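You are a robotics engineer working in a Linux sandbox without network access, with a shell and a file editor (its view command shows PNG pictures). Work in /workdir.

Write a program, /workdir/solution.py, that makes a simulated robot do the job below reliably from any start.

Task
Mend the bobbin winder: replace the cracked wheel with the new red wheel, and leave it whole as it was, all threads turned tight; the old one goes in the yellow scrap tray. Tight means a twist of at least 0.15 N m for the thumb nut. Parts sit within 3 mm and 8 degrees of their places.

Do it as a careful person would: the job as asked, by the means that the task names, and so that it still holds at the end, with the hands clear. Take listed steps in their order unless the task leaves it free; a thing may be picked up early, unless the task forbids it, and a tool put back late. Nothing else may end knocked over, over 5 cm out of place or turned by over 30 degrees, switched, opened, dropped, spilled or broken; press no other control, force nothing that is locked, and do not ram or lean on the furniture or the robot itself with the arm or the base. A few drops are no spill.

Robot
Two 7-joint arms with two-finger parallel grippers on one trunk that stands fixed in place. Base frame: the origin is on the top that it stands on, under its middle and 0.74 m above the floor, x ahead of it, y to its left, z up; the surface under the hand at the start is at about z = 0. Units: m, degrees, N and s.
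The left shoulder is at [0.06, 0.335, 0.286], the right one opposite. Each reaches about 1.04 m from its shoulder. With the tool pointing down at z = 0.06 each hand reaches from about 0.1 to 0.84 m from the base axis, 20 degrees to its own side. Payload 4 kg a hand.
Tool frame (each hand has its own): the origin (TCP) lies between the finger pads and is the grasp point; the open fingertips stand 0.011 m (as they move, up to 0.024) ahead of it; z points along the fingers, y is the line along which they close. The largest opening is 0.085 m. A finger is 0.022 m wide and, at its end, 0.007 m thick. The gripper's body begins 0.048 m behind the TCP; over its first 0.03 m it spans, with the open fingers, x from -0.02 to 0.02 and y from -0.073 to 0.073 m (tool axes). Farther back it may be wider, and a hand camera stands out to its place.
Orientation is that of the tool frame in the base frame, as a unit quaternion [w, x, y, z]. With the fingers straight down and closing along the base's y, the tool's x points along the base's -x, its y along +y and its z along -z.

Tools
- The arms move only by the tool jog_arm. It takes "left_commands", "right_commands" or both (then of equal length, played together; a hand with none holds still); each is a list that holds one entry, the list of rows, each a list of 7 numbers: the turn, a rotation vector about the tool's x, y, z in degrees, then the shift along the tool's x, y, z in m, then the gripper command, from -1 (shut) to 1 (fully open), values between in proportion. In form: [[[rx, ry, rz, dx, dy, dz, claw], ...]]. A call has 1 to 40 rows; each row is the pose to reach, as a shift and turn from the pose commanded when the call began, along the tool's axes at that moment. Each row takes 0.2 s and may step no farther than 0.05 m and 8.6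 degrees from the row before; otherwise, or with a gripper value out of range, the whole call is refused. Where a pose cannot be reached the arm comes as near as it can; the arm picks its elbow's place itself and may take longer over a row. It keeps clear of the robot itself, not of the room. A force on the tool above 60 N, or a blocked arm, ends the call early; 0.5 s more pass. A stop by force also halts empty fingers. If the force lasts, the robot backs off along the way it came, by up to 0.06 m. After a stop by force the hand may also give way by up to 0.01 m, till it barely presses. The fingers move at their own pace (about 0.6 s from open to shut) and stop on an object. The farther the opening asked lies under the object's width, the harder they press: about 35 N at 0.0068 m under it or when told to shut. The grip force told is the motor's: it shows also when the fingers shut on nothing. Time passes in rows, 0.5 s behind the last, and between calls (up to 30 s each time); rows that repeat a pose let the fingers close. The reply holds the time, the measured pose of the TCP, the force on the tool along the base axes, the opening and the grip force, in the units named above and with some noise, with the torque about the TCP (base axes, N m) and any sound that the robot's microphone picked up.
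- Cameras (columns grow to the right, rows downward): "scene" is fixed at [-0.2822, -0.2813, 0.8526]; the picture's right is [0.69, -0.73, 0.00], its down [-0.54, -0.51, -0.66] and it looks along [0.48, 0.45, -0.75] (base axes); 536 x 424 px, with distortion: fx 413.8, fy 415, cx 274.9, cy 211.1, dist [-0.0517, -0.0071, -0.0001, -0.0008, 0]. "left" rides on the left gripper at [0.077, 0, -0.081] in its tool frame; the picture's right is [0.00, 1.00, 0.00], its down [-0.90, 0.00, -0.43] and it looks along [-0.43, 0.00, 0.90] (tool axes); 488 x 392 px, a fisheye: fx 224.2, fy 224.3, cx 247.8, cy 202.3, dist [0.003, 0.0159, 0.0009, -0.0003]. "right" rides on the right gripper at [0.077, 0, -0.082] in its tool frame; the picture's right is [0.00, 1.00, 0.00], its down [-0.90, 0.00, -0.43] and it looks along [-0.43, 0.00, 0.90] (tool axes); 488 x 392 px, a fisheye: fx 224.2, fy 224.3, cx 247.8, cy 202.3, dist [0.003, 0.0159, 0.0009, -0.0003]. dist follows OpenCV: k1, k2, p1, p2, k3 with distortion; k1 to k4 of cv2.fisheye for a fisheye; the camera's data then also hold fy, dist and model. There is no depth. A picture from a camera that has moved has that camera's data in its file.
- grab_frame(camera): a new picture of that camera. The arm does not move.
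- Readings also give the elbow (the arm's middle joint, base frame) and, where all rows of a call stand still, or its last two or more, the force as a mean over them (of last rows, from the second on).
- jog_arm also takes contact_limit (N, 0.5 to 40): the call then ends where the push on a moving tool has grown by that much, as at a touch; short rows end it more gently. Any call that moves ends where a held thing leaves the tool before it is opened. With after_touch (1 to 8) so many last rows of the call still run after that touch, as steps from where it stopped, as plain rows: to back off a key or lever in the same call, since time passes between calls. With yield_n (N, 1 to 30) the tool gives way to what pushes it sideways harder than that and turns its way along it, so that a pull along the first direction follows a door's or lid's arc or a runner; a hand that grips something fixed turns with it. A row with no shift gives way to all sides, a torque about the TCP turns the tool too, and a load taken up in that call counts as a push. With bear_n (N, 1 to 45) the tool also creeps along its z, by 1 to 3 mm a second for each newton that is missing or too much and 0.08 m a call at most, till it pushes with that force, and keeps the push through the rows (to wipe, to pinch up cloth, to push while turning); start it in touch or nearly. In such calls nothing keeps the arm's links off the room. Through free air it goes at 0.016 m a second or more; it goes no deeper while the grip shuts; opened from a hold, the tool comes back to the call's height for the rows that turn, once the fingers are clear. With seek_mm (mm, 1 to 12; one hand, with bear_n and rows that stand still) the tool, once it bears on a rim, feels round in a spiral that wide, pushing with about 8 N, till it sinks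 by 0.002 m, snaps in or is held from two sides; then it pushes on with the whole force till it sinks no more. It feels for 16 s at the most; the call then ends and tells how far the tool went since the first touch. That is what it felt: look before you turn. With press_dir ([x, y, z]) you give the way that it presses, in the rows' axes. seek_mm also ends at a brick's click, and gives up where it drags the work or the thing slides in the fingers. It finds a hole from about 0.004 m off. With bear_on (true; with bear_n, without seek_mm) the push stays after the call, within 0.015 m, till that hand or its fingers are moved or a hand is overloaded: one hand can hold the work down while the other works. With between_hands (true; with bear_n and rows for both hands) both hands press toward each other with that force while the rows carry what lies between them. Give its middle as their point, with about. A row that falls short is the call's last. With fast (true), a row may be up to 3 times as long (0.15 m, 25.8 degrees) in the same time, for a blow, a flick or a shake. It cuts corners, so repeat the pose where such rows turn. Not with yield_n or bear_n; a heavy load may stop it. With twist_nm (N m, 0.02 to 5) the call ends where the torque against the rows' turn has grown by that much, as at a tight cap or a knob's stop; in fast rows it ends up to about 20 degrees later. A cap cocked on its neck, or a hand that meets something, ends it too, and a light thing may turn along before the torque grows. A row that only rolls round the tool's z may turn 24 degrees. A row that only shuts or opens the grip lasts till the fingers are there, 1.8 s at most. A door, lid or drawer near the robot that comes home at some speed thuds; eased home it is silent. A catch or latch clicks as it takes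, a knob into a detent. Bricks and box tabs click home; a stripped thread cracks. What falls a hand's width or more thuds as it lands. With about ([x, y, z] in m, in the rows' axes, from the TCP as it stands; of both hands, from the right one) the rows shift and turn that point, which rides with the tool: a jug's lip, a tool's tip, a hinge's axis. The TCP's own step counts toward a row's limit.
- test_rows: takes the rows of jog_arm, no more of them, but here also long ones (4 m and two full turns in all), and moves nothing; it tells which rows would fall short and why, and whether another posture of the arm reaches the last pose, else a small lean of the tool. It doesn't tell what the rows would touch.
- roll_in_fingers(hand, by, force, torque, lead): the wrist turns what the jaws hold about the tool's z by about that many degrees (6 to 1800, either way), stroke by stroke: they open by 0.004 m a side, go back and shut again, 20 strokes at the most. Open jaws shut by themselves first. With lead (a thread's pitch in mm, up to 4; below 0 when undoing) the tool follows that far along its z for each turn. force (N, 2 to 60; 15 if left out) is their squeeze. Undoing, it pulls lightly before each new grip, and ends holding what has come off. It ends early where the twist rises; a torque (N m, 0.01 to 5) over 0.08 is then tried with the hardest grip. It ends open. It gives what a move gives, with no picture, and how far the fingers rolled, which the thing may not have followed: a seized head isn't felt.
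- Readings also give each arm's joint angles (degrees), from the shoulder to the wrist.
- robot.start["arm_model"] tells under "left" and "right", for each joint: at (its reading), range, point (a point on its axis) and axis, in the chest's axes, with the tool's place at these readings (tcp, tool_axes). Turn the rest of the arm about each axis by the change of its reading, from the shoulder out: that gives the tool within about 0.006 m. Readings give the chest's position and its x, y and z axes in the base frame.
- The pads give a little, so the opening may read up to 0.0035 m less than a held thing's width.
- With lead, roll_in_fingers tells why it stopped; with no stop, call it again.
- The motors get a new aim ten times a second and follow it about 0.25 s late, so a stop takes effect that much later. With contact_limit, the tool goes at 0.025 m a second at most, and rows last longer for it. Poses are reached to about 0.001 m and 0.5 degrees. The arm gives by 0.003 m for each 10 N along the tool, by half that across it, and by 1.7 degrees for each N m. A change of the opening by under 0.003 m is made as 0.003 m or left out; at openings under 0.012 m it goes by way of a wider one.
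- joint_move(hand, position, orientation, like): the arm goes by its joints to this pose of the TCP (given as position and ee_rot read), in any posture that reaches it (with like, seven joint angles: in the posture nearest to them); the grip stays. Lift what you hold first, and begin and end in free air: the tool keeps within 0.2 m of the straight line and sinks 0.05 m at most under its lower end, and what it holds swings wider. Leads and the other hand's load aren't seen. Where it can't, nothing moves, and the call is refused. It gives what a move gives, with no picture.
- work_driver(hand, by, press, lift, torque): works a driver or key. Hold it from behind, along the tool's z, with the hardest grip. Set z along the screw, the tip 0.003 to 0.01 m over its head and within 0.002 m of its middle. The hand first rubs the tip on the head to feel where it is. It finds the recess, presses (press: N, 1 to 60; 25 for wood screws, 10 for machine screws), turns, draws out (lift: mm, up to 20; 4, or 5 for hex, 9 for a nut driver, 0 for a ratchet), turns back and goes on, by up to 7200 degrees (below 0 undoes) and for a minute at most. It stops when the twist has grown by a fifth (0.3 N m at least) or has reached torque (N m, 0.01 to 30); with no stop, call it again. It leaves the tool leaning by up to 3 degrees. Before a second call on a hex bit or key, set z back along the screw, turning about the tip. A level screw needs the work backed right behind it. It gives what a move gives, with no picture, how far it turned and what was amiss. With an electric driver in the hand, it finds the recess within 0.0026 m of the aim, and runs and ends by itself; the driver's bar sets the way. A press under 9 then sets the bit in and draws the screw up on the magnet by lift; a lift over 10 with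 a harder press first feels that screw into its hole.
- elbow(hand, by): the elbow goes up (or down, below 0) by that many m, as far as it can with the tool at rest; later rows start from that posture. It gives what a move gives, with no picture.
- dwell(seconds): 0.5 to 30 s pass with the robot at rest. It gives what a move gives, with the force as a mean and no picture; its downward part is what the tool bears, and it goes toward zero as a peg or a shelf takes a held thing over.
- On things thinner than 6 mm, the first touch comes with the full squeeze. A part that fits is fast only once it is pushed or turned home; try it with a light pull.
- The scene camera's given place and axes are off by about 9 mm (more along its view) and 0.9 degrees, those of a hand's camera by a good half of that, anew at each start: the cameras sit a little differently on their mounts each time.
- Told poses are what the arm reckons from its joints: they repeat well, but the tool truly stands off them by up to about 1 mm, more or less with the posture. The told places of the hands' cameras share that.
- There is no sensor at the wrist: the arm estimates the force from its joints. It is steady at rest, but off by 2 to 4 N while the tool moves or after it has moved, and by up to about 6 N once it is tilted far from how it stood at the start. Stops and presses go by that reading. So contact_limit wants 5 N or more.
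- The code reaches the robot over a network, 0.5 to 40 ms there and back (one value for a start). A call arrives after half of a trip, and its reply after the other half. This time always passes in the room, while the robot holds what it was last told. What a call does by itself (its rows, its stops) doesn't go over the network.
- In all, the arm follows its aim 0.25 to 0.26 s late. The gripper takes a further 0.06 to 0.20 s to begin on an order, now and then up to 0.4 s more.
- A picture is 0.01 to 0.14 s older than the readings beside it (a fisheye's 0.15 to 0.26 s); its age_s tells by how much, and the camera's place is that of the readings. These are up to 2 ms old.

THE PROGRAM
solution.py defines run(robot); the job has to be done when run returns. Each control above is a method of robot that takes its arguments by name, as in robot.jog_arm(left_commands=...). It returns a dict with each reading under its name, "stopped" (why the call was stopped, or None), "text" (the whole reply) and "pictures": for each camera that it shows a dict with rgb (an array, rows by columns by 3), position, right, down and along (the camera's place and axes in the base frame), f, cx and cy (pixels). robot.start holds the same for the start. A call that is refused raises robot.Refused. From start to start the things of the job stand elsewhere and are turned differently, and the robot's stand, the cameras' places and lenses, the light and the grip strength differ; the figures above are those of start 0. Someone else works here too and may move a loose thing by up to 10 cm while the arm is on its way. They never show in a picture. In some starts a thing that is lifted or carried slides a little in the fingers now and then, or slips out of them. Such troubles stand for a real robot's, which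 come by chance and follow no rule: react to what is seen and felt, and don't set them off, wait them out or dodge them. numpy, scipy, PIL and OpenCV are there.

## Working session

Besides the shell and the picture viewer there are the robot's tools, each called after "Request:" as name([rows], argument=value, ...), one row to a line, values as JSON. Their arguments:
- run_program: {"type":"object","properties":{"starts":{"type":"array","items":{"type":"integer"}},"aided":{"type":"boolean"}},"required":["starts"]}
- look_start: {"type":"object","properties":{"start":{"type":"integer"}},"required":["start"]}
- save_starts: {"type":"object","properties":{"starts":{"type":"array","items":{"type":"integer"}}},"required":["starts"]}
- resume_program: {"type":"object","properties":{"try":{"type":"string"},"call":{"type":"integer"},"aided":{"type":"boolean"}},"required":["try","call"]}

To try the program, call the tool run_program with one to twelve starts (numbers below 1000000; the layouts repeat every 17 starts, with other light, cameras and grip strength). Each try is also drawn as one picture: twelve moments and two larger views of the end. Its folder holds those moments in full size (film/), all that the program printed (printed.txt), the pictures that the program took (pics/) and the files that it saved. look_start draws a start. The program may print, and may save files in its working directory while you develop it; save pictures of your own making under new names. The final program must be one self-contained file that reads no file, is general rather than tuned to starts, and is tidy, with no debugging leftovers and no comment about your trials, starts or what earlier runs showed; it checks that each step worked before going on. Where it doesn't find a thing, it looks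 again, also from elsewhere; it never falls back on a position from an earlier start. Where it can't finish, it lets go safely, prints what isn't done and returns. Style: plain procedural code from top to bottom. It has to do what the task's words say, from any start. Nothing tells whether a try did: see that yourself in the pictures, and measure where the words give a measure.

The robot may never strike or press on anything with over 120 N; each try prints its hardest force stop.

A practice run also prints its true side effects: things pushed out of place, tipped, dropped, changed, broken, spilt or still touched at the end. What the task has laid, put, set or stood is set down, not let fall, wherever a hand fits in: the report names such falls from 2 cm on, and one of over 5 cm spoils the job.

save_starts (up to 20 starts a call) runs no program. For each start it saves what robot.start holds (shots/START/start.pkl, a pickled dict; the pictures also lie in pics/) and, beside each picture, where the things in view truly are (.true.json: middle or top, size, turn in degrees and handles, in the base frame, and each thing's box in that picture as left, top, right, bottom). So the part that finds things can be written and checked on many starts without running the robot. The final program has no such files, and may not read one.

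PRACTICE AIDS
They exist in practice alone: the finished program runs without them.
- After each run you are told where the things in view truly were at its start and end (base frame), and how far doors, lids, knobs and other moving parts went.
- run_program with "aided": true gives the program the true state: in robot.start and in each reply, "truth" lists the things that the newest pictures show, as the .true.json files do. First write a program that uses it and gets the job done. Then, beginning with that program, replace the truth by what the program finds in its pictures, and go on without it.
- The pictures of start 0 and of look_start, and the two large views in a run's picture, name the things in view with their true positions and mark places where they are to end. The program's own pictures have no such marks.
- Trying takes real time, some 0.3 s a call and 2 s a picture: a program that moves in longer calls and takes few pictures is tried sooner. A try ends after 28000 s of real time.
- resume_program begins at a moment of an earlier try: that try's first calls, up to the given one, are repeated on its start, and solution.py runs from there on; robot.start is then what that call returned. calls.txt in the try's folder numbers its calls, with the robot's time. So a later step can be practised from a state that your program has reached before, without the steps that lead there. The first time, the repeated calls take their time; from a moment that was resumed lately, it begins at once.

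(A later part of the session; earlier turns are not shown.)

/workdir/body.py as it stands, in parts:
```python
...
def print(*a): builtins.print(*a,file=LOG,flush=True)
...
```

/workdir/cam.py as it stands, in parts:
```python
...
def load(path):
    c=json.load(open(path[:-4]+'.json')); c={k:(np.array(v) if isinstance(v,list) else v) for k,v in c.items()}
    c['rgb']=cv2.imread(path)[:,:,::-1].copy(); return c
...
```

Request:
run_program(starts=[51,52,53,55,56,57,58,61,62,63,66,67], aided=true)

```text
start 51: the program ran to its end; ended at 422 s after 279 calls; force stops 0; side effects: none; picture: runs/016_start51/film.png
truly, at the start (base frame, m): drive wheel middle [0.185, 0.188, 0.034], turned -90.0 degrees; winding spindle middle [0.185, 0.116, 0.035], turned -90.0 degrees; red wheel middle [0.1, 0.186, 0.006], turned -117.0 degrees; winder cover middle [0.185, 0.159, 0.039], turned -90.0 degrees; crank wheel middle [0.185, 0.188, 0.06], turned -90.0 degrees; orange bobbin middle [0.185, 0.116, 0.05], turned -90.0 degrees; thumb nut middle [0.185, 0.249, 0.05], turned -90.0 degrees; thumb nut middle [0.185, 0.069, 0.05], turned -90.0 degrees; cracked wheel middle [0.185, 0.143, 0.02], turned -90.0 degrees; winder scrap top [0.145, -0.15, 0.004], turned -90.0 degrees; leaflet middle [0.5, 0.103, 0.133], turned -87.0 degrees
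truly, at the end (base frame, m): drive wheel middle [0.185, 0.188, 0.034], turned -90.0 degrees; winding spindle middle [0.185, 0.116, 0.035], turned -90.0 degrees; red wheel middle [0.1, 0.186, 0.006], turned -117.0 degrees; winder cover middle [0.185, 0.159, 0.039], turned -90.0 degrees; crank wheel middle [0.26, 0.31, 0.016], turned -24.0 degrees; orange bobbin middle [0.08, 0.115, 0.006], turned -75.0 degrees; thumb nut middle [0.184, 0.354, 0.007], turned -70.0 degrees; thumb nut middle [0.185, 0.069, 0.05], turned -90.0 degrees; cracked wheel middle [0.185, 0.143, 0.02], turned -90.0 degrees; winder scrap top [0.145, -0.15, 0.004], turned -90.0 degrees; leaflet middle [0.5, 0.103, 0.133], turned -87.0 degrees
.X
The winder is mended and the cracked wheel is in the tray.

start 52: the program ran to its end; ended at 312 s after 218 calls; force stops 0; side effects: none; picture: runs/016_start52/film.png
truly, at the start (base frame, m): drive wheel middle [0.21, -0.231, 0.034], turned -45.0 degrees; winding spindle middle [0.261, -0.282, 0.035], turned -45.0 degrees; red wheel middle [0.001, -0.168, 0.006], turned -28.0 degrees; winder cover middle [0.23, -0.252, 0.039], turned -45.0 degrees; crank wheel middle [0.21, -0.231, 0.06], turned -45.0 degrees; orange bobbin middle [0.261, -0.282, 0.05], turned -45.0 degrees; thumb nut middle [0.167, -0.188, 0.05], turned -45.0 degrees; thumb nut middle [0.294, -0.315, 0.05], turned -45.0 degrees; cracked wheel middle [0.242, -0.263, 0.02], turned -45.0 degrees; winder scrap top [0.421, -0.499, 0.004], turned -45.0 degrees; leaflet middle [0.413, -0.079, 0.133], turned -33.0 degrees; yellow scrap tray middle [0.421, -0.499, 0.013], turned -45.0 degrees
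truly, at the end (base frame, m): 
fX
The winder is mended and the cracked wheel is in the tray.

start 53: the program ran to its end; ended at 290 s after 190 calls; force stops 0; side effects: none; picture: runs/016_start53/film.png
truly, at the start (base frame, m): drive wheel middle [0.21, -0.231, 0.034], turned -45.0 degrees; red wheel middle [0.073, -0.126, 0.006], turned 15.0 degrees; winder cover middle [0.23, -0.252, 0.039], turned -45.0 degrees; crank wheel middle [0.21, -0.231, 0.06], turned -45.0 degrees; orange bobbin middle [0.261, -0.282, 0.05], turned -45.0 degrees; thumb nut middle [0.167, -0.188, 0.05], turned -45.0 degrees; thumb nut middle [0.294, -0.315, 0.05], turned -45.0 degrees; cracked wheel middle [0.242, -0.263, 0.02], turned -45.0 degrees; winder scrap top [0.367, -0.378, 0.004], turned 32.0 degrees; leaflet middle [0.371, -0.116, 0.133], turned -45.0 degrees; yellow scrap tray middle [0.367, -0.378, 0.013], turned 32.0 degrees
truly, at the end (base frame, m): drive wheel middle [0.21, -0.231, 0.034], turned -45.0 degrees; winding spindle middle [0.261, -0.282, 0.035], turned -45.0 degrees; red wheel middle [0.073, -0.126, 0.006], turned 15.0 degrees; winder cover middle [0.23, -0.252, 0.039], turned -45.0 degrees; crank wheel middle [0.141, -0.101, 0.016], turned 14.0 degrees; orange bobbin middle [0.08, -0.192, 0.006], turned -45.0 degrees; thumb nut middle [0.02, -0.176, 0.007], turned -17.0 degrees; thumb nut middle [0.294, -0.315, 0.05], turned -45.0 degrees; cracked wheel middle [0.242, -0.263, 0.02], turned -45.0 degrees; winder scrap top [0.367, -0.378, 0.004], turned 32.0 degrees; leaflet middle [0.371, -0.116, 0.133], turned -45.0 degrees; yellow scrap tray middle [0.367, -0.378, 0.013], turned 32.0 degrees
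.X
The winder is mended and the cracked wheel is in the tray.

start 55: the program ran to its end; ended at 551 s after 402 calls; force stops 0; side effects: winder nut0 is still touched; picture: runs/016_start55/film.png
truly, at the start (base frame, m): drive wheel middle [0.21, -0.231, 0.034], turned -45.0 degrees; red wheel middle [0.302, -0.199, 0.006], turned -90.0 degrees; winder cover middle [0.231, -0.252, 0.039], turned -45.0 degrees; crank wheel middle [0.21, -0.231, 0.06], turned -45.0 degrees; orange bobbin middle [0.261, -0.282, 0.05], turned -45.0 degrees; thumb nut middle [0.167, -0.188, 0.05], turned -45.0 degrees; thumb nut middle [0.294, -0.315, 0.05], turned -45.0 degrees; cracked wheel middle [0.242, -0.263, 0.02], turned -45.0 degrees; winder scrap top [0.205, -0.373, 0.004], turned -128.0 degrees; leaflet middle [0.456, -0.109, 0.133], turned -46.0 degrees; yellow scrap tray middle [0.205, -0.373, 0.013], turned -128.0 degrees
truly, at the end (base frame, m): drive wheel middle [0.21, -0.231, 0.034], turned -45.0 degrees; winding spindle middle [0.26, -0.282, 0.035], turned -45.0 degrees; red wheel middle [0.185, -0.041, 0.006], turned 11.0 degrees; winder cover middle [0.231, -0.252, 0.039], turned -45.0 degrees; crank wheel middle [0.246, -0.147, 0.016], turned -3.0 degrees; orange bobbin middle [0.35, -0.252, 0.006], turned 136.0 degrees; thumb nut middle [0.136, -0.125, 0.125], turned -102.0 degrees; thumb nut middle [0.294, -0.315, 0.05], turned -45.0 degrees; cracked wheel middle [0.242, -0.263, 0.02], turned -45.0 degrees; winder scrap top [0.205, -0.373, 0.004], turned -128.0 degrees; yellow scrap tray middle [0.205, -0.373, 0.013], turned -128.0 degrees; leaflet middle [0.456, -0.109, 0.133], turned -46.0 degrees
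While clearing the hands: the left hand did not get where it was sent
While clearing the hands: the left hand did not get where it was sent
Stopped because row 1 steps farther than a row can; nothing moved. Not done: harness.

start 56: the program ran to its end; ended at 227 s after 123 calls; force stops 0; side effects: none; picture: runs/016_start56/film.png
truly, at the start (base frame, m): drive wheel middle [0.21, -0.231, 0.034], turned -45.0 degrees; red wheel middle [0.061, -0.168, 0.006], turned 33.0 degrees; winder cover middle [0.23, -0.252, 0.039], turned -45.0 degrees; crank wheel middle [0.21, -0.231, 0.06], turned -45.0 degrees; orange bobbin middle [0.261, -0.282, 0.05], turned -45.0 degrees; thumb nut middle [0.167, -0.188, 0.05], turned -45.0 degrees; thumb nut middle [0.294, -0.315, 0.05], turned -45.0 degrees; cracked wheel middle [0.242, -0.263, 0.02], turned -45.0 degrees; winder scrap top [0.386, -0.348, 0.004], turned 81.0 degrees; leaflet middle [0.414, -0.051, 0.133], turned -41.0 degrees; yellow scrap tray middle [0.386, -0.348, 0.013], turned 81.0 degrees
truly, at the end (base frame, m): drive wheel middle [0.21, -0.231, 0.034], turned -45.0 degrees; winding spindle middle [0.26, -0.282, 0.035], turned -45.0 degrees; red wheel middle [0.061, -0.168, 0.006], turned 33.0 degrees; winder cover middle [0.23, -0.252, 0.039], turned -45.0 degrees; crank wheel middle [0.14, -0.101, 0.016], turned -15.0 degrees; orange bobbin middle [0.185, -0.357, 0.006], turned -45.0 degrees; thumb nut middle [0.019, -0.116, 0.007], turned -93.0 degrees; thumb nut middle [0.294, -0.315, 0.05], turned -45.0 degrees; cracked wheel middle [0.242, -0.263, 0.02], turned -45.0 degrees; winder scrap top [0.386, -0.348, 0.004], turned 81.0 degrees; leaflet middle [0.414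, -0.051, 0.133], turned -41.0 degrees
X
The winder is mended and the cracked wheel is in the tray.

start 57: the program ran to its end; ended at 563 s after 374 calls; force stops 0; side effects: none; picture: runs/016_start57/film.png
truly, at the start (base frame, m): drive wheel middle [0.21, -0.231, 0.034], turned -45.0 degrees; winding spindle middle [0.261, -0.282, 0.035], turned -45.0 degrees; red wheel middle [0.263, -0.176, 0.006], turned -139.0 degrees; winder cover middle [0.23, -0.252, 0.039], turned -45.0 degrees; crank wheel middle [0.21, -0.231, 0.06], turned -45.0 degrees; orange bobbin middle [0.261, -0.282, 0.05], turned -45.0 degrees; thumb nut middle [0.167, -0.188, 0.05], turned -45.0 degrees; thumb nut middle [0.294, -0.315, 0.05], turned -45.0 degrees; cracked wheel middle [0.242, -0.263, 0.02], turned -45.0 degrees; winder scrap top [0.421, -0.499, 0.004], turned -45.0 degrees; yellow scrap tray middle [0.421, -0.499, 0.013], turned -45.0 degrees; leaflet middle [0.352, -0.044, 0.133], turned -48.0 degrees
truly, at the end (base frame, m): drive wheel middle [0.21, -0.231, 0.034], turned -45.0 degrees; red wheel middle [0.321, -0.223, 0.006], turned -171.0 degrees; winder cover middle [0.23, -0.252, 0.039], turned -45.0 degrees; crank wheel middle [0.217, -0.116, 0.016], turned -88.0 degrees; orange bobbin middle [0.185, -0.357, 0.006], turned -110.0 degrees; thumb nut middle [0.006, -0.117, 0.007], turned -62.0 degrees; thumb nut middle [0.294, -0.315, 0.05], turned -45.0 degrees; cracked wheel middle [0.242, -0.263, 0.02], turned -45.0 degrees; winder scrap top [0.421, -0.499, 0.004], turned -45.0 degrees; leaflet middle [0.352, -0.044, 0.133], turned -48.0 degrees; yellow scrap tray middle [0.421, -0.499, 0.013], turned -45.0 degrees
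....X
The winder is mended and the cracked wheel is in the tray.

start 58: the program ran to its end; ended at 593 s after 547 calls; force stops 0; side effects: none; picture: runs/016_start58/film.png
truly, at the start (base frame, m): drive wheel middle [0.21, -0.231, 0.034], turned -45.0 degrees; winding spindle middle [0.261, -0.282, 0.035], turned -45.0 degrees; red wheel middle [0.089, -0.113, 0.006], turned -41.0 degrees; winder cover middle [0.23, -0.252, 0.039], turned -45.0 degrees; crank wheel middle [0.21, -0.231, 0.06], turned -45.0 degrees; orange bobbin middle [0.261, -0.282, 0.05], turned -45.0 degrees; thumb nut middle [0.167, -0.188, 0.05], turned -45.0 degrees; thumb nut middle [0.294, -0.315, 0.05], turned -45.0 degrees; cracked wheel middle [0.242, -0.263, 0.02], turned -45.0 degrees; winder scrap top [0.421, -0.499, 0.004], turned -45.0 degrees; leaflet middle [0.365, 0.015, 0.133], turned -62.0 degrees; yellow scrap tray middle [0.421, -0.499, 0.013], turned -45.0 degrees
truly, at the end (base frame, m): drive wheel middle [0.21, -0.231, 0.034], turned -45.0 degrees; winding spindle middle [0.261, -0.282, 0.035], turned -45.0 degrees; red wheel middle [0.14, -0.116, 0.006], turned -98.0 degrees; winder cover middle [0.23, -0.252, 0.039], turned -45.0 degrees; crank wheel middle [0.305, -0.206, 0.016], turned -45.0 degrees; orange bobbin middle [0.185, -0.357, 0.006], turned -45.0 degrees; thumb nut middle [0.081, -0.177, 0.007], turned 79.0 degrees; thumb nut middle [0.294, -0.315, 0.05], turned -45.0 degrees; cracked wheel middle [0.242, -0.263, 0.02], turned -45.0 degrees; winder scrap top [0.421, -0.499, 0.004], turned -45.0 degrees; leaflet middle [0.365, 0.015, 0.133], turned -62.0 degrees; yellow scrap tray middle [0.421, -0.499, 0.013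], turned -45.0 degrees
..X
The winder is mended and the cracked wheel is in the tray.

start 61: the program ran to its end; ended at 426 s after 281 calls; force stops 0; side effects: none; picture: runs/016_start61/film.png
truly, at the start (base frame, m): drive wheel middle [0.185, 0.088, 0.034], turned -90.0 degrees; winding spindle middle [0.185, 0.016, 0.035], turned -90.0 degrees; red wheel middle [0.029, 0.205, 0.006], turned -111.0 degrees; winder cover middle [0.185, 0.059, 0.039], turned -90.0 degrees; crank wheel middle [0.185, 0.088, 0.06], turned -90.0 degrees; orange bobbin middle [0.185, 0.016, 0.05], turned -90.0 degrees; thumb nut middle [0.185, 0.149, 0.05], turned -90.0 degrees; thumb nut middle [0.185, -0.031, 0.05], turned -90.0 degrees; cracked wheel middle [0.185, 0.043, 0.02], turned -90.0 degrees; winder scrap top [0.233, -0.113, 0.004], turned 50.0 degrees; leaflet middle [0.477, -0.052, 0.133], turned -97.0 degrees; yellow scrap tray middle [0.233, -0.113, 0.013], turned 50.0 degrees
truly, at the end (base frame, m): 
ff.X
The winder is mended and the cracked wheel is in the tray.

start 62: the program ran to its end; ended at 1611 s after 2962 calls; force stops 0; side effects: winder nut0 is still touched; picture: runs/016_start62/film.png
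truly, at the start (base frame, m): drive wheel middle [0.21, -0.231, 0.034], turned -45.0 degrees; winding spindle middle [0.261, -0.282, 0.035], turned -45.0 degrees; red wheel middle [0.172, -0.412, 0.006], turned 58.0 degrees; winder cover middle [0.23, -0.252, 0.039], turned -45.0 degrees; crank wheel middle [0.21, -0.231, 0.06], turned -45.0 degrees; orange bobbin middle [0.261, -0.282, 0.05], turned -45.0 degrees; thumb nut middle [0.167, -0.188, 0.05], turned -45.0 degrees; thumb nut middle [0.294, -0.315, 0.05], turned -45.0 degrees; cracked wheel middle [0.242, -0.263, 0.02], turned -45.0 degrees; winder scrap top [0.421, -0.499, 0.004], turned -45.0 degrees; yellow scrap tray middle [0.421, -0.499, 0.013], turned -45.0 degrees; leaflet middle [0.328, -0.098, 0.133], turned -36.0 degrees
truly, at the end (base frame, m): drive wheel middle [0.21, -0.231, 0.034], turned -45.0 degrees; winding spindle middle [0.261, -0.282, 0.035], turned -45.0 degrees; red wheel middle [0.172, -0.412, 0.006], turned 58.0 degrees; winder cover middle [0.23, -0.252, 0.039], turned -45.0 degrees; crank wheel middle [0.167, -0.313, 0.016], turned 172.0 degrees; orange bobbin middle [0.339, -0.248, 0.01], turned 14.0 degrees; thumb nut middle [0.048, -0.226, 0.1], turned -90.0 degrees; thumb nut middle [0.294, -0.315, 0.05], turned -45.0 degrees; cracked wheel middle [0.242, -0.263, 0.02], turned -45.0 degrees; winder scrap top [0.421, -0.499, 0.004], turned -45.0 degrees; leaflet middle [0.328, -0.098, 0.133], turned -36.0 degrees; yellow scrap tray middle [0.421, -0.499, 0.013], turned -45.0 degrees
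..X.XXX
While clearing the hands: there is no room to set the first nut down
While clearing the hands: there is no clear way back for the left hand
The winder is mended and the cracked wheel is in the tray.

start 63: the program ran to its end; ended at 833 s after 726 calls; force stops 0; side effects: none; picture: runs/016_start63/film.png
truly, at the start (base frame, m): drive wheel middle [0.21, -0.231, 0.034], turned -45.0 degrees; red wheel middle [0.047, -0.17, 0.006], turned 28.0 degrees; winder cover middle [0.23, -0.252, 0.039], turned -45.0 degrees; crank wheel middle [0.21, -0.231, 0.06], turned -45.0 degrees; orange bobbin middle [0.261, -0.282, 0.05], turned -45.0 degrees; thumb nut middle [0.167, -0.188, 0.05], turned -45.0 degrees; thumb nut middle [0.294, -0.315, 0.05], turned -45.0 degrees; cracked wheel middle [0.242, -0.263, 0.02], turned -45.0 degrees; winder scrap top [0.421, -0.499, 0.004], turned -45.0 degrees; leaflet middle [0.386, -0.111, 0.133], turned -38.0 degrees; yellow scrap tray middle [0.421, -0.499, 0.013], turned -45.0 degrees
truly, at the end (base frame, m): drive wheel middle [0.21, -0.231, 0.034], turned -45.0 degrees; winding spindle middle [0.261, -0.282, 0.035], turned -45.0 degrees; red wheel middle [0.047, -0.17, 0.006], turned 28.0 degrees; winder cover middle [0.23, -0.252, 0.039], turned -45.0 degrees; crank wheel middle [0.094, -0.101, 0.016], turned -169.0 degrees; orange bobbin middle [0.011, -0.256, 0.01], turned -132.0 degrees; thumb nut middle [0.095, -0.192, 0.007], turned -31.0 degrees; thumb nut middle [0.294, -0.315, 0.05], turned -45.0 degrees; cracked wheel middle [0.242, -0.263, 0.02], turned -45.0 degrees; winder scrap top [0.421, -0.499, 0.004], turned -45.0 degrees; leaflet middle [0.386, -0.111, 0.133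], turned -38.0 degrees; yellow scrap tray middle [0.421, -0.499, 0.013], turned -45.0 degrees
..XX
While clearing the hands: the left hand did not get where it was sent
The winder is mended and the cracked wheel is in the tray.

start 66: the program ran to its end; ended at 694 s after 701 calls; force stops 0; side effects: none; picture: runs/016_start66/film.png
truly, at the start (base frame, m): drive wheel middle [0.21, -0.231, 0.034], turned -45.0 degrees; red wheel middle [0.08, -0.096, 0.006], turned -12.0 degrees; winder cover middle [0.231, -0.252, 0.039], turned -45.0 degrees; crank wheel middle [0.21, -0.231, 0.06], turned -45.0 degrees; orange bobbin middle [0.261, -0.282, 0.05], turned -45.0 degrees; thumb nut middle [0.167, -0.188, 0.05], turned -45.0 degrees; thumb nut middle [0.294, -0.315, 0.05], turned -45.0 degrees; cracked wheel middle [0.242, -0.263, 0.02], turned -45.0 degrees; winder scrap top [0.284, -0.416, 0.004], turned -63.0 degrees; leaflet middle [0.451, -0.038, 0.133], turned -34.0 degrees; yellow scrap tray middle [0.284, -0.416, 0.013], turned -63.0 degrees
truly, at the end (base frame, m): drive wheel middle [0.21, -0.231, 0.034], turned -45.0 degrees; winding spindle middle [0.261, -0.282, 0.035], turned -45.0 degrees; red wheel middle [0.08, -0.096, 0.006], turned -12.0 degrees; winder cover middle [0.231, -0.252, 0.039], turned -45.0 degrees; crank wheel middle [0.217, -0.105, 0.016], turned 12.0 degrees; orange bobbin middle [0.104, -0.367, 0.01], turned 116.0 degrees; thumb nut middle [0.14, -0.102, 0.007], turned -47.0 degrees; thumb nut middle [0.294, -0.315, 0.05], turned -45.0 degrees; cracked wheel middle [0.242, -0.263, 0.02], turned -45.0 degrees; winder scrap top [0.284, -0.416, 0.004], turned -63.0 degrees; leaflet middle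 [0.451, -0.038, 0.133], turned -34.0 degrees; yellow scrap tray middle [0.284, -0.416, 0.013], turned -63.0 degrees
.XX
While clearing the hands: there is no clear way back for the left hand
The winder is mended and the cracked wheel is in the tray.

start 67: the program ran to its end; ended at 25 s after 22 calls; force stops 0; side effects: none; picture: runs/016_start67/film.png
truly, at the start (base frame, m): drive wheel middle [0.21, -0.231, 0.034], turned -45.0 degrees; winding spindle middle [0.261, -0.282, 0.035], turned -45.0 degrees; red wheel middle [0.065, -0.193, 0.006], turned 80.0 degrees; winder cover middle [0.23, -0.252, 0.039], turned -45.0 degrees; crank wheel middle [0.21, -0.231, 0.06], turned -45.0 degrees; orange bobbin middle [0.261, -0.282, 0.05], turned -45.0 degrees; thumb nut middle [0.167, -0.188, 0.05], turned -45.0 degrees; thumb nut middle [0.294, -0.315, 0.05], turned -45.0 degrees; cracked wheel middle [0.242, -0.263, 0.02], turned -45.0 degrees; winder scrap top [0.311, -0.409, 0.004], turned -171.0 degrees; leaflet middle [0.349, -0.142, 0.133], turned -45.0 degrees; yellow scrap tray middle [0.311, -0.409, 0.013], turned -171.0 degrees
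truly, at the end (base frame, m): drive wheel middle [0.21, -0.231, 0.034], turned -45.0 degrees; winding spindle middle [0.261, -0.282, 0.035], turned -45.0 degrees; red wheel middle [0.065, -0.193, 0.006], turned 80.0 degrees; winder cover middle [0.23, -0.252, 0.039], turned -45.0 degrees; crank wheel middle [0.21, -0.231, 0.06], turned -45.0 degrees; orange bobbin middle [0.261, -0.282, 0.05], turned -45.0 degrees; thumb nut middle [0.167, -0.188, 0.05], turned -45.0 degrees; thumb nut middle [0.294, -0.315, 0.05], turned -45.0 degrees; cracked wheel middle [0.242, -0.263, 0.02], turned -45.0 degrees; winder scrap top [0.311, -0.409, 0.004], turned -171.0 degrees; leaflet middle [0.349, -0.142, 0.133], turned -45.0 degrees; yellow scrap tray middle [0.311, -0.409, 0.013], turned -171.0 degrees
While clearing the hands: there is no clear way back for the left hand
Stopped because the left hand did not get where it was sent. Not done: find the winder, the red wheel and the tray; take off the bobbin; take off the crank; take off the first nut; harness.
```

```bash
cd /workdir && grep -h "RESULT\|DROPPED" runs/016_start*/log.txt | head -0; for d in runs/016_start*; do echo "== $d"; grep "RESULT\|DROPPED" $d/log.txt | cut -c1-170; done; cat lg.sh
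```

```text
== runs/016_start51
 351.4 DROPPED crank tilt [0.3349, 0.3101, 0.0, -14.7] from z 0.055
 391.2 RESULT crank tilt setbacks 0 took 40 TRUE [0.26, 0.31] z[0.0, 0.032] yaw -24.0 tilt 0 d=[0.8, 0.0]
 404.0 RESULT first nut route STUCK harness: no pose
== runs/016_start52
 224.3 DROPPED bobbin tilt [0.004, -0.2654, 0.0, 299.3] from z 0.08
 283.1 RESULT bobbin tilt setbacks 0 took 59 TRUE [0.056, -0.239] z[0.0, 0.012] yaw 20.0 tilt 180 d=[293.0, -12.8]
 294.4 RESULT first nut route STUCK harness: no pose
== runs/016_start53
 223.3 DROPPED crank tilt [-0.0097, -0.2508, 0.0, 329.8] from z 0.055
 264.3 RESULT crank tilt setbacks 0 took 41 TRUE [0.141, -0.101] z[0.0, 0.032] yaw 14.0 tilt 0 d=[0.2, -0.1]
 274.9 RESULT first nut route STUCK harness: no pose
== runs/016_start55
 211.6 DROPPED bobbin route [0.2601, -0.2829, 0.057, 315.0] from z 0.097
 238.4 RESULT bobbin route setbacks 0 took 27 TRUE [0.351, -0.252] z[0.0, 0.012] yaw 150.0 tilt 0 d=[-0.4, -0.6]
 247.2 DROPPED red wheel route [0.2896, -0.2556, 0.0, 324.1] from z 0.117
 297.1 RESULT red wheel route setbacks 1 took 50 TRUE [0.185, -0.042] z[0.0, 0.012] yaw -98.0 tilt 0 d=[0.0, 0.2]
 308.4 DROPPED red wheel route [0.2592, -0.2627, 0.043, 128.9] from z 0.098
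 362.9 RESULT red wheel route setbacks 0 took 54 TRUE [0.185, -0.041] z[0.0, 0.012] yaw 11.0 tilt 0 d=[-0.4, -0.6]
 375.3 DROPPED crank tilt [0.245, -0.1468, 0.0, 29.9] from z 0.088
 483.6 RESULT crank tilt setbacks 4 took 108 TRUE [0.246, -0.147] z[0.0, 0.032] yaw -3.0 tilt 0 d=[-0.7, -0.3]
 493.3 DROPPED bobbin route [0.2916, -0.2723, 0.012, 318.4] from z 0.107
 521.6 RESULT bobbin route setbacks 0 took 28 TRUE [0.35, -0.252] z[0.0, 0.012] yaw 136.0 tilt 0 d=[0.2, -0.5]
== runs/016_start56
 214.0 RESULT first nut route STUCK harness: no pose
== runs/016_start57
 212.2 DROPPED crank route [0.2109, -0.2329, 0.054, 314.8] from z 0.092
 253.8 RESULT crank route setbacks 0 took 42 TRUE [0.17, -0.103] z[0.0, 0.032] yaw 31.0 tilt 0 d=[0.7, -0.6]
 297.4 DROPPED red wheel tilt [0.0959, -0.2231, 0.0, 105.3] from z 0.064
 343.5 RESULT red wheel tilt setbacks 0 took 46 TRUE [0.321, -0.223] z[0.0, 0.012] yaw -171.0 tilt 0 d=[0.2, -0.4]
 363.7 DROPPED crank tilt [0.0959, -0.2239, 0.0, 59.8] from z 0.056
 443.5 RESULT crank tilt setbacks 1 took 80 TRUE [0.217, -0.116] z[0.0, 0.032] yaw -88.0 tilt 0 d=[-0.6, -2.6]
 455.5 DROPPED bobbin route [0.2611, -0.2837, 0.057, 314.6] from z 0.098
 536.8 RESULT bobbin route setbacks 0 took 81 TRUE [0.185, -0.357] z[0.0, 0.012] yaw -110.0 tilt 0 d=[1.6, -1.8]
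 549.5 RESULT first nut route STUCK harness: no pose
== runs/016_start58
 210.3 DROPPED first nut route [0.1654, -0.189, 0.052, -29.8] from z 0.091
 460.3 RESULT first nut route setbacks 5 took 250 TRUE [0.066, -0.177] z[0.0, 0.015] yaw 48.0 tilt 0 d=[-1.0, 0.2]
 511.3 DROPPED red wheel route [0.2565, -0.2689, 0.043, 321.9] from z 0.102
 571.3 RESULT red wheel route setbacks 0 took 60 TRUE [0.14, -0.116] z[0.0, 0.012] yaw -98.0 tilt 0 d=[-0.2, -1.1]
 580.8 RESULT first nut route STUCK harness: no pose
== runs/016_start61
 227.9 DROPPED red wheel tilt [0.3355, 0.2088, 0.0, -60.4] from z 0.085
 256.2 RESULT red wheel tilt setbacks 0 took 28 TRUE [0.171, 0.24] z[0.0, 0.012] yaw 169.0 tilt 180 d=[-0.5, -0.1]
 265.9 DROPPED red wheel route [0.1503, 0.1221, 0.0, -45.3] from z 0.139
 317.1 RESULT red wheel route setbacks 1 took 51 TRUE [0.109, 0.126] z[0.0, 0.012] yaw -37.0 tilt 180 d=[62.0, 113.2]
 328.8 DROPPED first nut tilt [0.3349, 0.2096, 0.0, -15.3] from z 0.082
 400.6 RESULT first nut tilt setbacks 1 took 72 TRUE [0.245, 0.21] z[0.0, 0.015] yaw -47.0 tilt 0 d=[0.5, -0.2]
 411.1 RESULT first nut route STUCK harness: no pose
== runs/016_start62
 222.3 DROPPED first nut route [0.1676, -0.1889, 0.052, 75.3] from z 0.092
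 467.2 RESULT first nut route setbacks 3 took 245 TRUE [0.095, -0.191] z[0.0, 0.015] yaw 11.0 tilt 0 d=[0.4, -0.6]
 496.6 DROPPED crank tilt [0.0213, -0.1018, 0.0, 135.1] from z 0.054
 537.1 RESULT crank tilt setbacks 1 took 40 TRUE [0.167, -0.313] z[0.0, 0.032] yaw 172.0 tilt 0 d=[4.2, 0.5]
 555.5 DROPPED bobbin route [0.262, -0.2817, 0.057, 135.1] from z 0.096
 821.0 RESULT bobbin route STUCK there is no clear way back for the left hand
 922.9 DROPPED first nut tilt [0.096, -0.2365, 0.0, 120.7] from z 0.055
1436.8 RESULT first nut tilt setbacks 8 took 514 TRUE [0.006, -0.117] z[0.0, 0.015] yaw -146.0 tilt 0 d=[-0.2, 0.1]
1442.4 RESULT crank tilt STUCK there is no clear way back for the left hand
1442.4 RESULT red wheel route STUCK there is no clear way back for the left hand
1518.4 DROPPED first nut tilt [0.0808, -0.2368, 0.0, 60.4] from z 0.074
1569.2 RESULT first nut tilt STUCK there is no room to set the first nut down
== runs/016_start63
 272.9 DROPPED crank tilt [0.0204, -0.2372, 0.0, 90.2] from z 0.052
 352.8 RESULT crank tilt setbacks 1 took 80 TRUE [0.095, -0.118] z[0.0, 0.032] yaw -30.0 tilt 0 d=[-0.0, 0.2]
 362.4 DROPPED crank route [0.1876, -0.1948, 0.043, 320.7] from z 0.101
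 583.5 RESULT crank route setbacks 6 took 221 TRUE [0.094, -0.101] z[0.0, 0.032] yaw -169.0 tilt 0 d=[1.0, -1.6]
 603.6 DROPPED bobbin tilt [-0.0099, -0.2673, 0.0, 360.1] from z 0.08
 800.0 RESULT bobbin tilt STUCK the left hand did not get where it was sent
 816.6 RESULT first nut route STUCK harness: no pose
== runs/016_start66
 216.4 DROPPED crank tilt [0.2603, -0.1758, 0.0, 15.2] from z 0.077
 297.4 RESULT crank tilt setbacks 3 took 81 TRUE [0.217, -0.105] z[0.0, 0.032] yaw 12.0 tilt 0 d=[-1.0, 4.3]
 309.2 DROPPED bobbin route [0.2608, -0.2815, 0.057, -44.8] from z 0.096
 667.5 RESULT bobbin route STUCK the bobbin was not found
 684.3 RESULT first nut route STUCK harness: no pose
== runs/016_start67
#!/bin/bash
# lg.sh run [from to] : summary, or all lines in a time span
if [ -z "$2" ]; then grep -av '^ *[0-9.]* *#\|  pic \|find_route' runs/$1/log.txt; else awk -v a=$2 -v b=$3 '$1>=a && $1<=b' runs/$1/log.txt; fi | sed -E 's/np\.float64\(([^)]*)\)/\1/g; s/(left|right) joints allow a turn about the tool.s z of: /J/; s/; the commanded pose[^J]*//; s/stopped in row/row/; s/the force on the tool changed by as much as was asked/touch/; s/\((left|right) hand\)//' | cut -c1-${W:-230}
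```

```bash
cd /workdir && cut -c1-330 runs/016_start67/log.txt
```

```text
   0.0 ===== get_ready () real 0
   5.3   #1 r jog 24  [0.3153, -0.5852, 0.4002, -44.9, -0.1] w 0.0852 0.1 F [1.9, 0.9, -0.8] el [0.1, -0.36, 0.7]  right joints allow a turn about the tool's z of: [180.0, -170.0]
   6.6   #2 l jog 4  [0.5348, -0.0902, 0.3484, 179.9, -0.2] w 0.0852 0.0 F [0.7, -0.4, -0.9] el [0.33, 0.1, 0.51]  left hand out of reach, approached as far as the arm can: row 3 (row 3: joint 6 at its end (1 is at the shoulder); short by 0.022 m and 0.0 degrees) | left joints allow a turn about the tool's z of: [30.0, -310.0]
   6.6 !! Setback the left hand did not get where it was sent in move
   7.9   #3 r jog 4  [0.3153, -0.5852, 0.4003, -44.9, -0.1] w 0.0852 0.0 F [2.0, 0.8, -0.9] el [0.1, -0.36, 0.7]  right joints allow a turn about the tool's z of: [180.0, -170.0]
   8.6   #4 l jog 2  [0.5347, -0.0899, 0.3492, 179.9, -0.2] w 0.0852 0.1 F [0.3, -0.3, -1.0] el [0.33, 0.1, 0.51]  left hand out of reach, approached as far as the arm can: row 1 (row 1: joint 6 at its end (1 is at the shoulder); short by 0.02 m and 0.0 degrees) | left joints allow a turn about the tool's z of: [30.0, -310.0]
   8.6 !! Setback the left hand did not get where it was sent in move
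   9.9   #5 r jog 4  [0.3154, -0.5852, 0.4003, -44.9, -0.1] w 0.0852 0.0 F [2.0, 0.7, -0.8] el [0.1, -0.36, 0.7]  right joints allow a turn about the tool's z of: [180.0, -170.0]
  10.7   #6 l jog 2  [0.5344, -0.09, 0.3502, 179.9, -0.3] w 0.0852 0.0 F [0.8, 0.0, -0.5] el [0.33, 0.1, 0.51]  left hand out of reach, approached as far as the arm can: row 1 (row 1: joint 6 at its end (1 is at the shoulder); short by 0.02 m and 0.0 degrees) | left joints allow a turn about the tool's z of: [30.0, -310.0]
  10.7 !! Setback the left hand did not get where it was sent in move
  12.0   #7 r jog 4  [0.3154, -0.5851, 0.4003, -44.9, 0.3] w 0.0852 0.2 F [0.2, 1.4, -0.1] el [0.09, -0.36, 0.7]  right joints allow a turn about the tool's z of: [180.0, -170.0]
  12.7   #8 l jog 2  [0.5343, -0.0897, 0.3517, 179.9, -0.3] w 0.0852 0.0 F [0.7, -0.2, -0.8] el [0.33, 0.1, 0.51]  left hand out of reach, approached as far as the arm can: row 1 (row 1: joint 6 at its end (1 is at the shoulder); short by 0.019 m and 0.0 degrees) | left joints allow a turn about the tool's z of: [30.0, -310.0]
  12.7 !! Setback the left hand did not get where it was sent in move
  14.0   #9 r jog 4  [0.3145, -0.5847, 0.4001, -45.0, 0.3] w 0.0852 0.0 F [1.7, 1.2, -0.5] el [0.09, -0.36, 0.7]  right joints allow a turn about the tool's z of: [180.0, -170.0]
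  14.7   #10 l jog 2  [0.5342, -0.0897, 0.3526, 179.9, -0.3] w 0.0852 0.0 F [0.8, -0.2, -0.4] el [0.33, 0.1, 0.51]  left hand out of reach, approached as far as the arm can: row 1 (row 1: joint 6 at its end (1 is at the shoulder); short by 0.017 m and 0.0 degrees) | left joints allow a turn about the tool's z of: [30.0, -310.0]
  14.7 !! Setback the left hand did not get where it was sent in move
  16.0   #11 r jog 4  [0.3148, -0.5849, 0.4, -45.0, 0.0] w 0.0852 0.0 F [-0.1, 1.0, -1.8] el [0.1, -0.36, 0.7]  right joints allow a turn about the tool's z of: [180.0, -170.0]
  16.7   #12 l jog 2  [0.5343, -0.089, 0.3536, 180.0, -0.3] w 0.0852 0.2 F [0.7, -0.2, -0.8] el [0.33, 0.1, 0.51]  left hand out of reach, approached as far as the arm can: row 1 (row 1: joint 6 at its end (1 is at the shoulder); short by 0.016 m and 0.0 degrees) | left joints allow a turn about the tool's z of: [30.0, -310.0]
  16.7 !! Setback the left hand did not get where it was sent in move
  18.0   #13 r jog 4  [0.3149, -0.5848, 0.3999, -44.9, -0.5] w 0.0852 0.1 F [-0.3, 0.5, -2.6] el [0.1, -0.36, 0.7]  right joints allow a turn about the tool's z of: [180.0, -170.0]
  18.7   #14 l jog 2  [0.5338, -0.089, 0.3543, 179.9, -0.3] w 0.0852 0.1 F [0.5, 0.1, -0.8] el [0.33, 0.1, 0.51]  left hand out of reach, approached as far as the arm can: row 1 (row 1: joint 6 at its end (1 is at the shoulder); short by 0.016 m and 0.0 degrees) | left joints allow a turn about the tool's z of: [30.0, -310.0]
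  18.7 !! Setback the left hand did not get where it was sent in move
  20.0   #15 r jog 4  [0.3149, -0.5848, 0.4, -45.0, -0.5] w 0.0852 0.1 F [-0.2, 0.5, -2.6] el [0.1, -0.36, 0.7]  right joints allow a turn about the tool's z of: [180.0, -170.0]
  20.7   #16 l jog 2  [0.5337, -0.0891, 0.3551, 179.9, -0.5] w 0.0852 0.0 F [0.4, -0.1, -0.7] el [0.33, 0.1, 0.51]  left hand out of reach, approached as far as the arm can: row 1 (row 1: joint 6 at its end (1 is at the shoulder); short by 0.015 m and 0.0 degrees) | left joints allow a turn about the tool's z of: [30.0, -310.0]
  20.7 !! Setback the left hand did not get where it was sent in move
  22.0   #17 r jog 4  [0.3151, -0.5855, 0.4001, -45.0, 0.2] w 0.0852 0.1 F [0.4, 1.1, -1.1] el [0.09, -0.36, 0.7]  right joints allow a turn about the tool's z of: [180.0, -170.0]
  22.7   #18 l jog 2  [0.5337, -0.0891, 0.355, 179.9, -0.5] w 0.0852 0.0 F [0.3, -0.1, -0.8] el [0.33, 0.1, 0.51]  left hand out of reach, approached as far as the arm can: row 1 (row 1: joint 6 at its end (1 is at the shoulder); short by 0.014 m and 0.0 degrees) | left joints allow a turn about the tool's z of: [30.0, -310.0]
  22.7 !! Setback the left hand did not get where it was sent in move
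  24.1   #19 r jog 4  [0.3152, -0.5855, 0.4, -45.0, 0.2] w 0.0852 0.1 F [0.3, 1.2, -1.1] el [0.09, -0.36, 0.7]  right joints allow a turn about the tool's z of: [180.0, -170.0]
  24.8   #20 l jog 2  [0.5337, -0.0891, 0.3559, 179.9, -0.6] w 0.0852 0.2 F [0.2, 0.1, -0.7] el [0.33, 0.1, 0.51]  left hand out of reach, approached as far as the arm can: row 1 (row 1: joint 6 at its end (1 is at the shoulder); short by 0.014 m and 0.0 degrees) | left joints allow a turn about the tool's z of: [30.0, -310.0]
  24.8 !! Setback the left hand did not get where it was sent in move
  24.8 find_route [[0.435, -0.048, 0.362, -160.1, 0.0], [0.453, -0.011, 0.381, -81.7, -0.6], [0.535, -0.09, 0.37, -41.7, 0.0]] 
  24.8   test: left hand would fall short: row 4, 5 (row 4: joint 6 at its end (1 is at the shoulder); short by 0.017 m and 6.0 degrees; no clear posture reaches the last pose from here
  24.8 find_route [[0.464, -0.022, 0.36, -161.7, -0.4], [0.486, -0.056, 0.389, -139.7, -0.2], [0.503, -0.036, 0.362, -93.4, -0.6], [0.515, -0.046, 0.359, -44.1, -0.6], [0.535, -0.09, 0.37, -41.7, 0.0]] 
  24.8   test: left hand would fall short: row 7, 8 (row 7: joint 6 at its end (1 is at the shoulder); short by 0.016 m and 1.0 degrees; no clear posture reaches the last pose from here
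  24.8 end real 35
```

```bash
cd /workdir && python3 - <<'E'
import pickle,glob,numpy as np
for f in sorted(glob.glob('shots/*/start.pkl'),key=lambda f:int(f.split('/')[1])):
    s=pickle.load(open(f,'rb')); n=int(f.split('/')[1])
    print(n,n%17,s['left_position'],s['right_position'],np.round(s['left_joint angles']),np.round(s['right_joint angles']))
print(s['arm_model']['left'])
E
for d in runs/01[3-6]_start*; do echo -n "$d "; grep -a -m1 '#2 ' $d/log.txt | cut -c1-70; done
```

```text
0 0 [0.3731, 0.5043, 0.3386] [0.3761, 0.0187, 0.3421] [  -2.    7.   32.   94.   -4.   80. -146.] [ 48.  22.   1.  73.  -0.  85. 133.]
1 1 [0.4555, -0.0622, 0.3662] [0.3588, -0.4935, 0.3357] [ 45.  36.   0.  45.  -0.  99. 136.] [  -1.    4.   30.   98.   -2.   79. -148.]
2 2 [0.4592, -0.018, 0.3668] [0.4369, -0.5167, 0.3112] [ 40.  31.  -3.  54.   1.  95. 138.] [  -2.   17.   33.   88.   -9.   78. -144.]
3 3 [0.4147, 0.6279, 0.2795] [0.372, 0.0553, 0.3179] [ -30.   22.   15.   84.   -6.   74. -134.] [ 52.  26.   3.  71.  -1.  83. 130.]
4 4 [0.4578, -0.0407, 0.3667] [0.4341, -0.6134, 0.2594] [ 43.  33.   1.  50.  -0.  97. 138.] [ -26.   24.   16.   85.   -7.   72. -136.]
5 5 [0.4547, -0.0688, 0.3666] [0.4072, -0.477, 0.3024] [ 46.  37.   2.  44.  -1. 100. 135.] [  16.   12.   48.   97.  -10.   75. -146.]
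6 6 [0.4579, -0.0406, 0.3662] [0.4922, -0.607, 0.2853] [ 43.  33.   1.  50.  -0.  97. 137.] [ -16.   30.   29.   72.  -14.   81. -136.]
7 7 [0.4562, -0.0591, 0.3621] [0.3696, -0.5057, 0.3459] [ 26.  43. -52.  45.  33. 103. 118.] [   0.    6.   34.   94.   -4.   81. -146.]
8 8 [0.3691, -0.0716, 0.3416] [0.4859, -0.5117, 0.3135] [ 53.  27.   1.  64.  -1.  88. 128.] [   6.   25.   46.   80.  -18.   82. -140.]
9 9 [0.4593, -0.0214, 0.3633] [0.3865, -0.4931, 0.3542] [ 42.  31.   2.  54.  -1.  95. 140.] [   4.    8.   36.   91.   -4.   83. -148.]
10 10 [0.3685, 0.4573, 0.3237] [0.376, 0.0095, 0.3567] [   1.    3.   25.  100.   -2.   77. -155.] [ 48.  21.   1.  72.  -0.  88. 134.]
11 11 [0.4527, -0.0766, 0.3664] [0.4029, -0.4259, 0.3008] [ 46.  38.   0.  42.  -0. 100. 134.] [  48.   23.   89.  101.  -23.   79. -135.]
12 12 [0.4577, -0.0419, 0.3669] [0.3679, -0.5072, 0.3326] [ 42.  34.  -2.  49.   1.  97. 137.] [   0.    7.   35.   96.   -4.   79. -145.]
13 13 [0.4561, -0.0589, 0.3663] [0.4575, -0.5972, 0.2908] [ 44.  36.   0.  46.  -0.  99. 136.] [ -15.   25.   29.   79.  -12.   78. -135.]
14 14 [0.4767, 0.5016, 0.2684] [0.374, 0.039, 0.325] [  14.   28.   56.   89.  -23.   76. -135.] [ 53.  24.   5.  72.  -2.  84. 132.]
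15 15 [0.4581, -0.0427, 0.3665] [0.3735, -0.5769, 0.3669] [ 42.  34.  -1.  49.   1.  97. 137.] [ -24.   12.   19.   83.   -4.   86. -138.]
16 16 [0.4593, -0.0164, 0.3664] [0.4241, -0.6343, 0.2772] [ 40.  31.  -1.  54.   0.  95. 139.] [ -31.   24.   13.   82.   -6.   75. -135.]
{'at': [40.37, 30.87, -0.88, 53.86, 0.44, 95.29, 138.97], 'range': [[-175.0, 175.0], [-126.0, 126.0], [-175.0, 175.0], [2.0, 145.0], [-175.0, 175.0], [-117.0, 117.0], [-175.0, 175.0]], 'point': [[0.06, 0.33, -0.1283], [0.0635, 0.3341, 0.0], [0.1499, 0.269, 0.1806], [0.2279, 0.1943, 0.3612], [0.3802, 0.0531, 0.3804], [0.4596, -0.0163, 0.3902], [0.4594, -0.0164, 0.2227]], 'axis': [[0.0, 0.0, -1.0], [0.6477, 0.7619, 0.0], [0.391, -0.3323, 0.8583], [0.6577, 0.7533, -0.0079], [0.7506, -0.6543, 0.0919], [0.6571, 0.7538, -0.0003], [-0.0005, 0.0, -1.0]], 'slides': [False, False, False, False, False, False, False], 'tcp': [0.4593, -0.0164, 0.0807], 'tool_axes': [[-1.0, 0.001, 0.0005], [0.001, 1.0, 0.0], [-0.0005, 0.0, -1.0]]}
runs/013_start18    6.1   #2 l jog 2  [0.4556, -0.0666, 0.3697, 180.0, 0.0] w 0.0852 0.
runs/013_start19    6.1   #2 l jog 2  [0.4584, -0.0392, 0.3697, 180.0, -0.0] w 0.0851 0
runs/013_start20    6.0   #2 r jog 3  [0.3761, 0.0161, 0.3699, 180.0, -0.1] w 0.0852 0.
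runs/013_start21    5.9   #2 l jog 2  [0.456, -0.0576, 0.3699, 179.9, 0.0] w 0.0851 0.0
runs/013_start23    6.1   #2 l jog 2  [0.4551, -0.064, 0.3705, 179.9, 0.1] w 0.0853 0.0
runs/013_start24    6.0   #2 l jog 2  [0.4534, -0.0771, 0.3689, 179.9, -0.1] w 0.0853 0
runs/013_start26    6.5   #2 l jog 4  [0.5412, -0.037, 0.37, 179.9, 0.0] w 0.0851 0.0 F
runs/013_start27    6.5   #2 r jog 4  [0.3758, -0.0178, 0.37, 179.9, 0.0] w 0.0852 0.1 
runs/013_start29    5.8   #2 l jog 2  [0.4549, -0.0674, 0.3696, 180.0, 0.0] w 0.0853 0.
runs/013_start30    6.3   #2 l jog 2  [0.4572, -0.0488, 0.3699, 180.1, 0.3] w 0.0853 0.
runs/013_start31    6.5   #2 r jog 6  [0.3721, 0.0584, 0.3698, 180.0, -0.1] w 0.0853 0.
runs/013_start32    5.6   #2 l jog 2  [0.4531, -0.0767, 0.3696, 179.9, 0.1] w 0.0853 0.
runs/014_start34    6.1   #2 r jog 3  [0.3733, 0.0423, 0.3702, 180.0, 0.1] w 0.0853 0.1
runs/014_start35    6.2   #2 l jog 4  [0.5412, -0.0461, 0.3706, 180.0, -0.0] w 0.0853 0
runs/014_start36    5.8   #2 l jog 2  [0.4594, -0.0026, 0.3701, 179.9, 0.1] w 0.0851 0.
runs/014_start38    5.9   #2 l jog 2  [0.4586, -0.0382, 0.37, 180.0, -0.1] w 0.0853 0.2
runs/014_start39    5.9   #2 l jog 2  [0.4588, -0.0378, 0.37, 180.0, -0.2] w 0.0851 0.1
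runs/014_start40    5.9   #2 l jog 2  [0.4595, -0.0221, 0.37, 179.9, 0.0] w 0.0851 0.0 
runs/014_start42    6.5   #2 l jog 4  [0.5435, -0.0034, 0.3696, 180.0, 0.0] w 0.0853 0.
runs/014_start44    6.3   #2 r jog 4  [0.3746, 0.0371, 0.3698, 180.0, 0.0] w 0.0852 0.1
runs/014_start45    5.8   #2 l jog 2  [0.4594, -0.0182, 0.3696, 179.9, 0.0] w 0.0852 0.
runs/014_start47    5.7   #2 l jog 2  [0.4548, -0.0671, 0.3697, 180.0, 0.0] w 0.0852 0.
runs/014_start49    6.1   #2 l jog 2  [0.456, -0.0633, 0.3699, 180.2, -0.1] w 0.0853 0.
runs/014_start50    6.5   #2 l jog 4  [0.5421, -0.0323, 0.3704, 180.0, -0.0] w 0.0853 0
runs/015_start39 runs/016_start51    5.8   #2 r jog 2  [0.3753, 0.0218, 0.3701, 180.0, 0.0] w 0.0853 0.1
runs/016_start52    6.2   #2 l jog 2  [0.4588, -0.0021, 0.3699, 180.0, 0.2] w 0.0853 0.
runs/016_start53    6.0   #2 l jog 2  [0.4593, -0.0191, 0.3698, 179.9, 0.0] w 0.0851 0.
runs/016_start55    5.6   #2 l jog 2  [0.4594, -0.0183, 0.37, 180.0, -0.0] w 0.0852 0.1
runs/016_start56    6.3   #2 l jog 2  [0.454, -0.0726, 0.37, 180.0, -0.1] w 0.0853 0.0 
runs/016_start57    6.2   #2 l jog 2  [0.459, -0.0319, 0.3697, 180.0, -0.1] w 0.0851 0.
runs/016_start58    5.9   #2 l jog 2  [0.3695, -0.069, 0.3699, 179.9, -0.0] w 0.0852 0.
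runs/016_start61    6.1   #2 r jog 4  [0.3751, 0.029, 0.3697, 180.0, 0.0] w 0.0851 0.0 
runs/016_start62    6.3   #2 l jog 4  [0.5393, -0.0698, 0.3657, 180.1, -0.3] w 0.0852 0
runs/016_start63    5.7   #2 l jog 2  [0.4599, -0.0063, 0.3697, 180.0, 0.0] w 0.085 0.0
runs/016_start66    5.8   #2 l jog 2  [0.4553, -0.0641, 0.3699, 180.1, -0.0] w 0.0851 0
runs/016_start67    6.6   #2 l jog 4  [0.5348, -0.0902, 0.3484, 179.9, -0.2] w 0.0852 0grep: runs/015_start39/log.txt: No such file or directory
```

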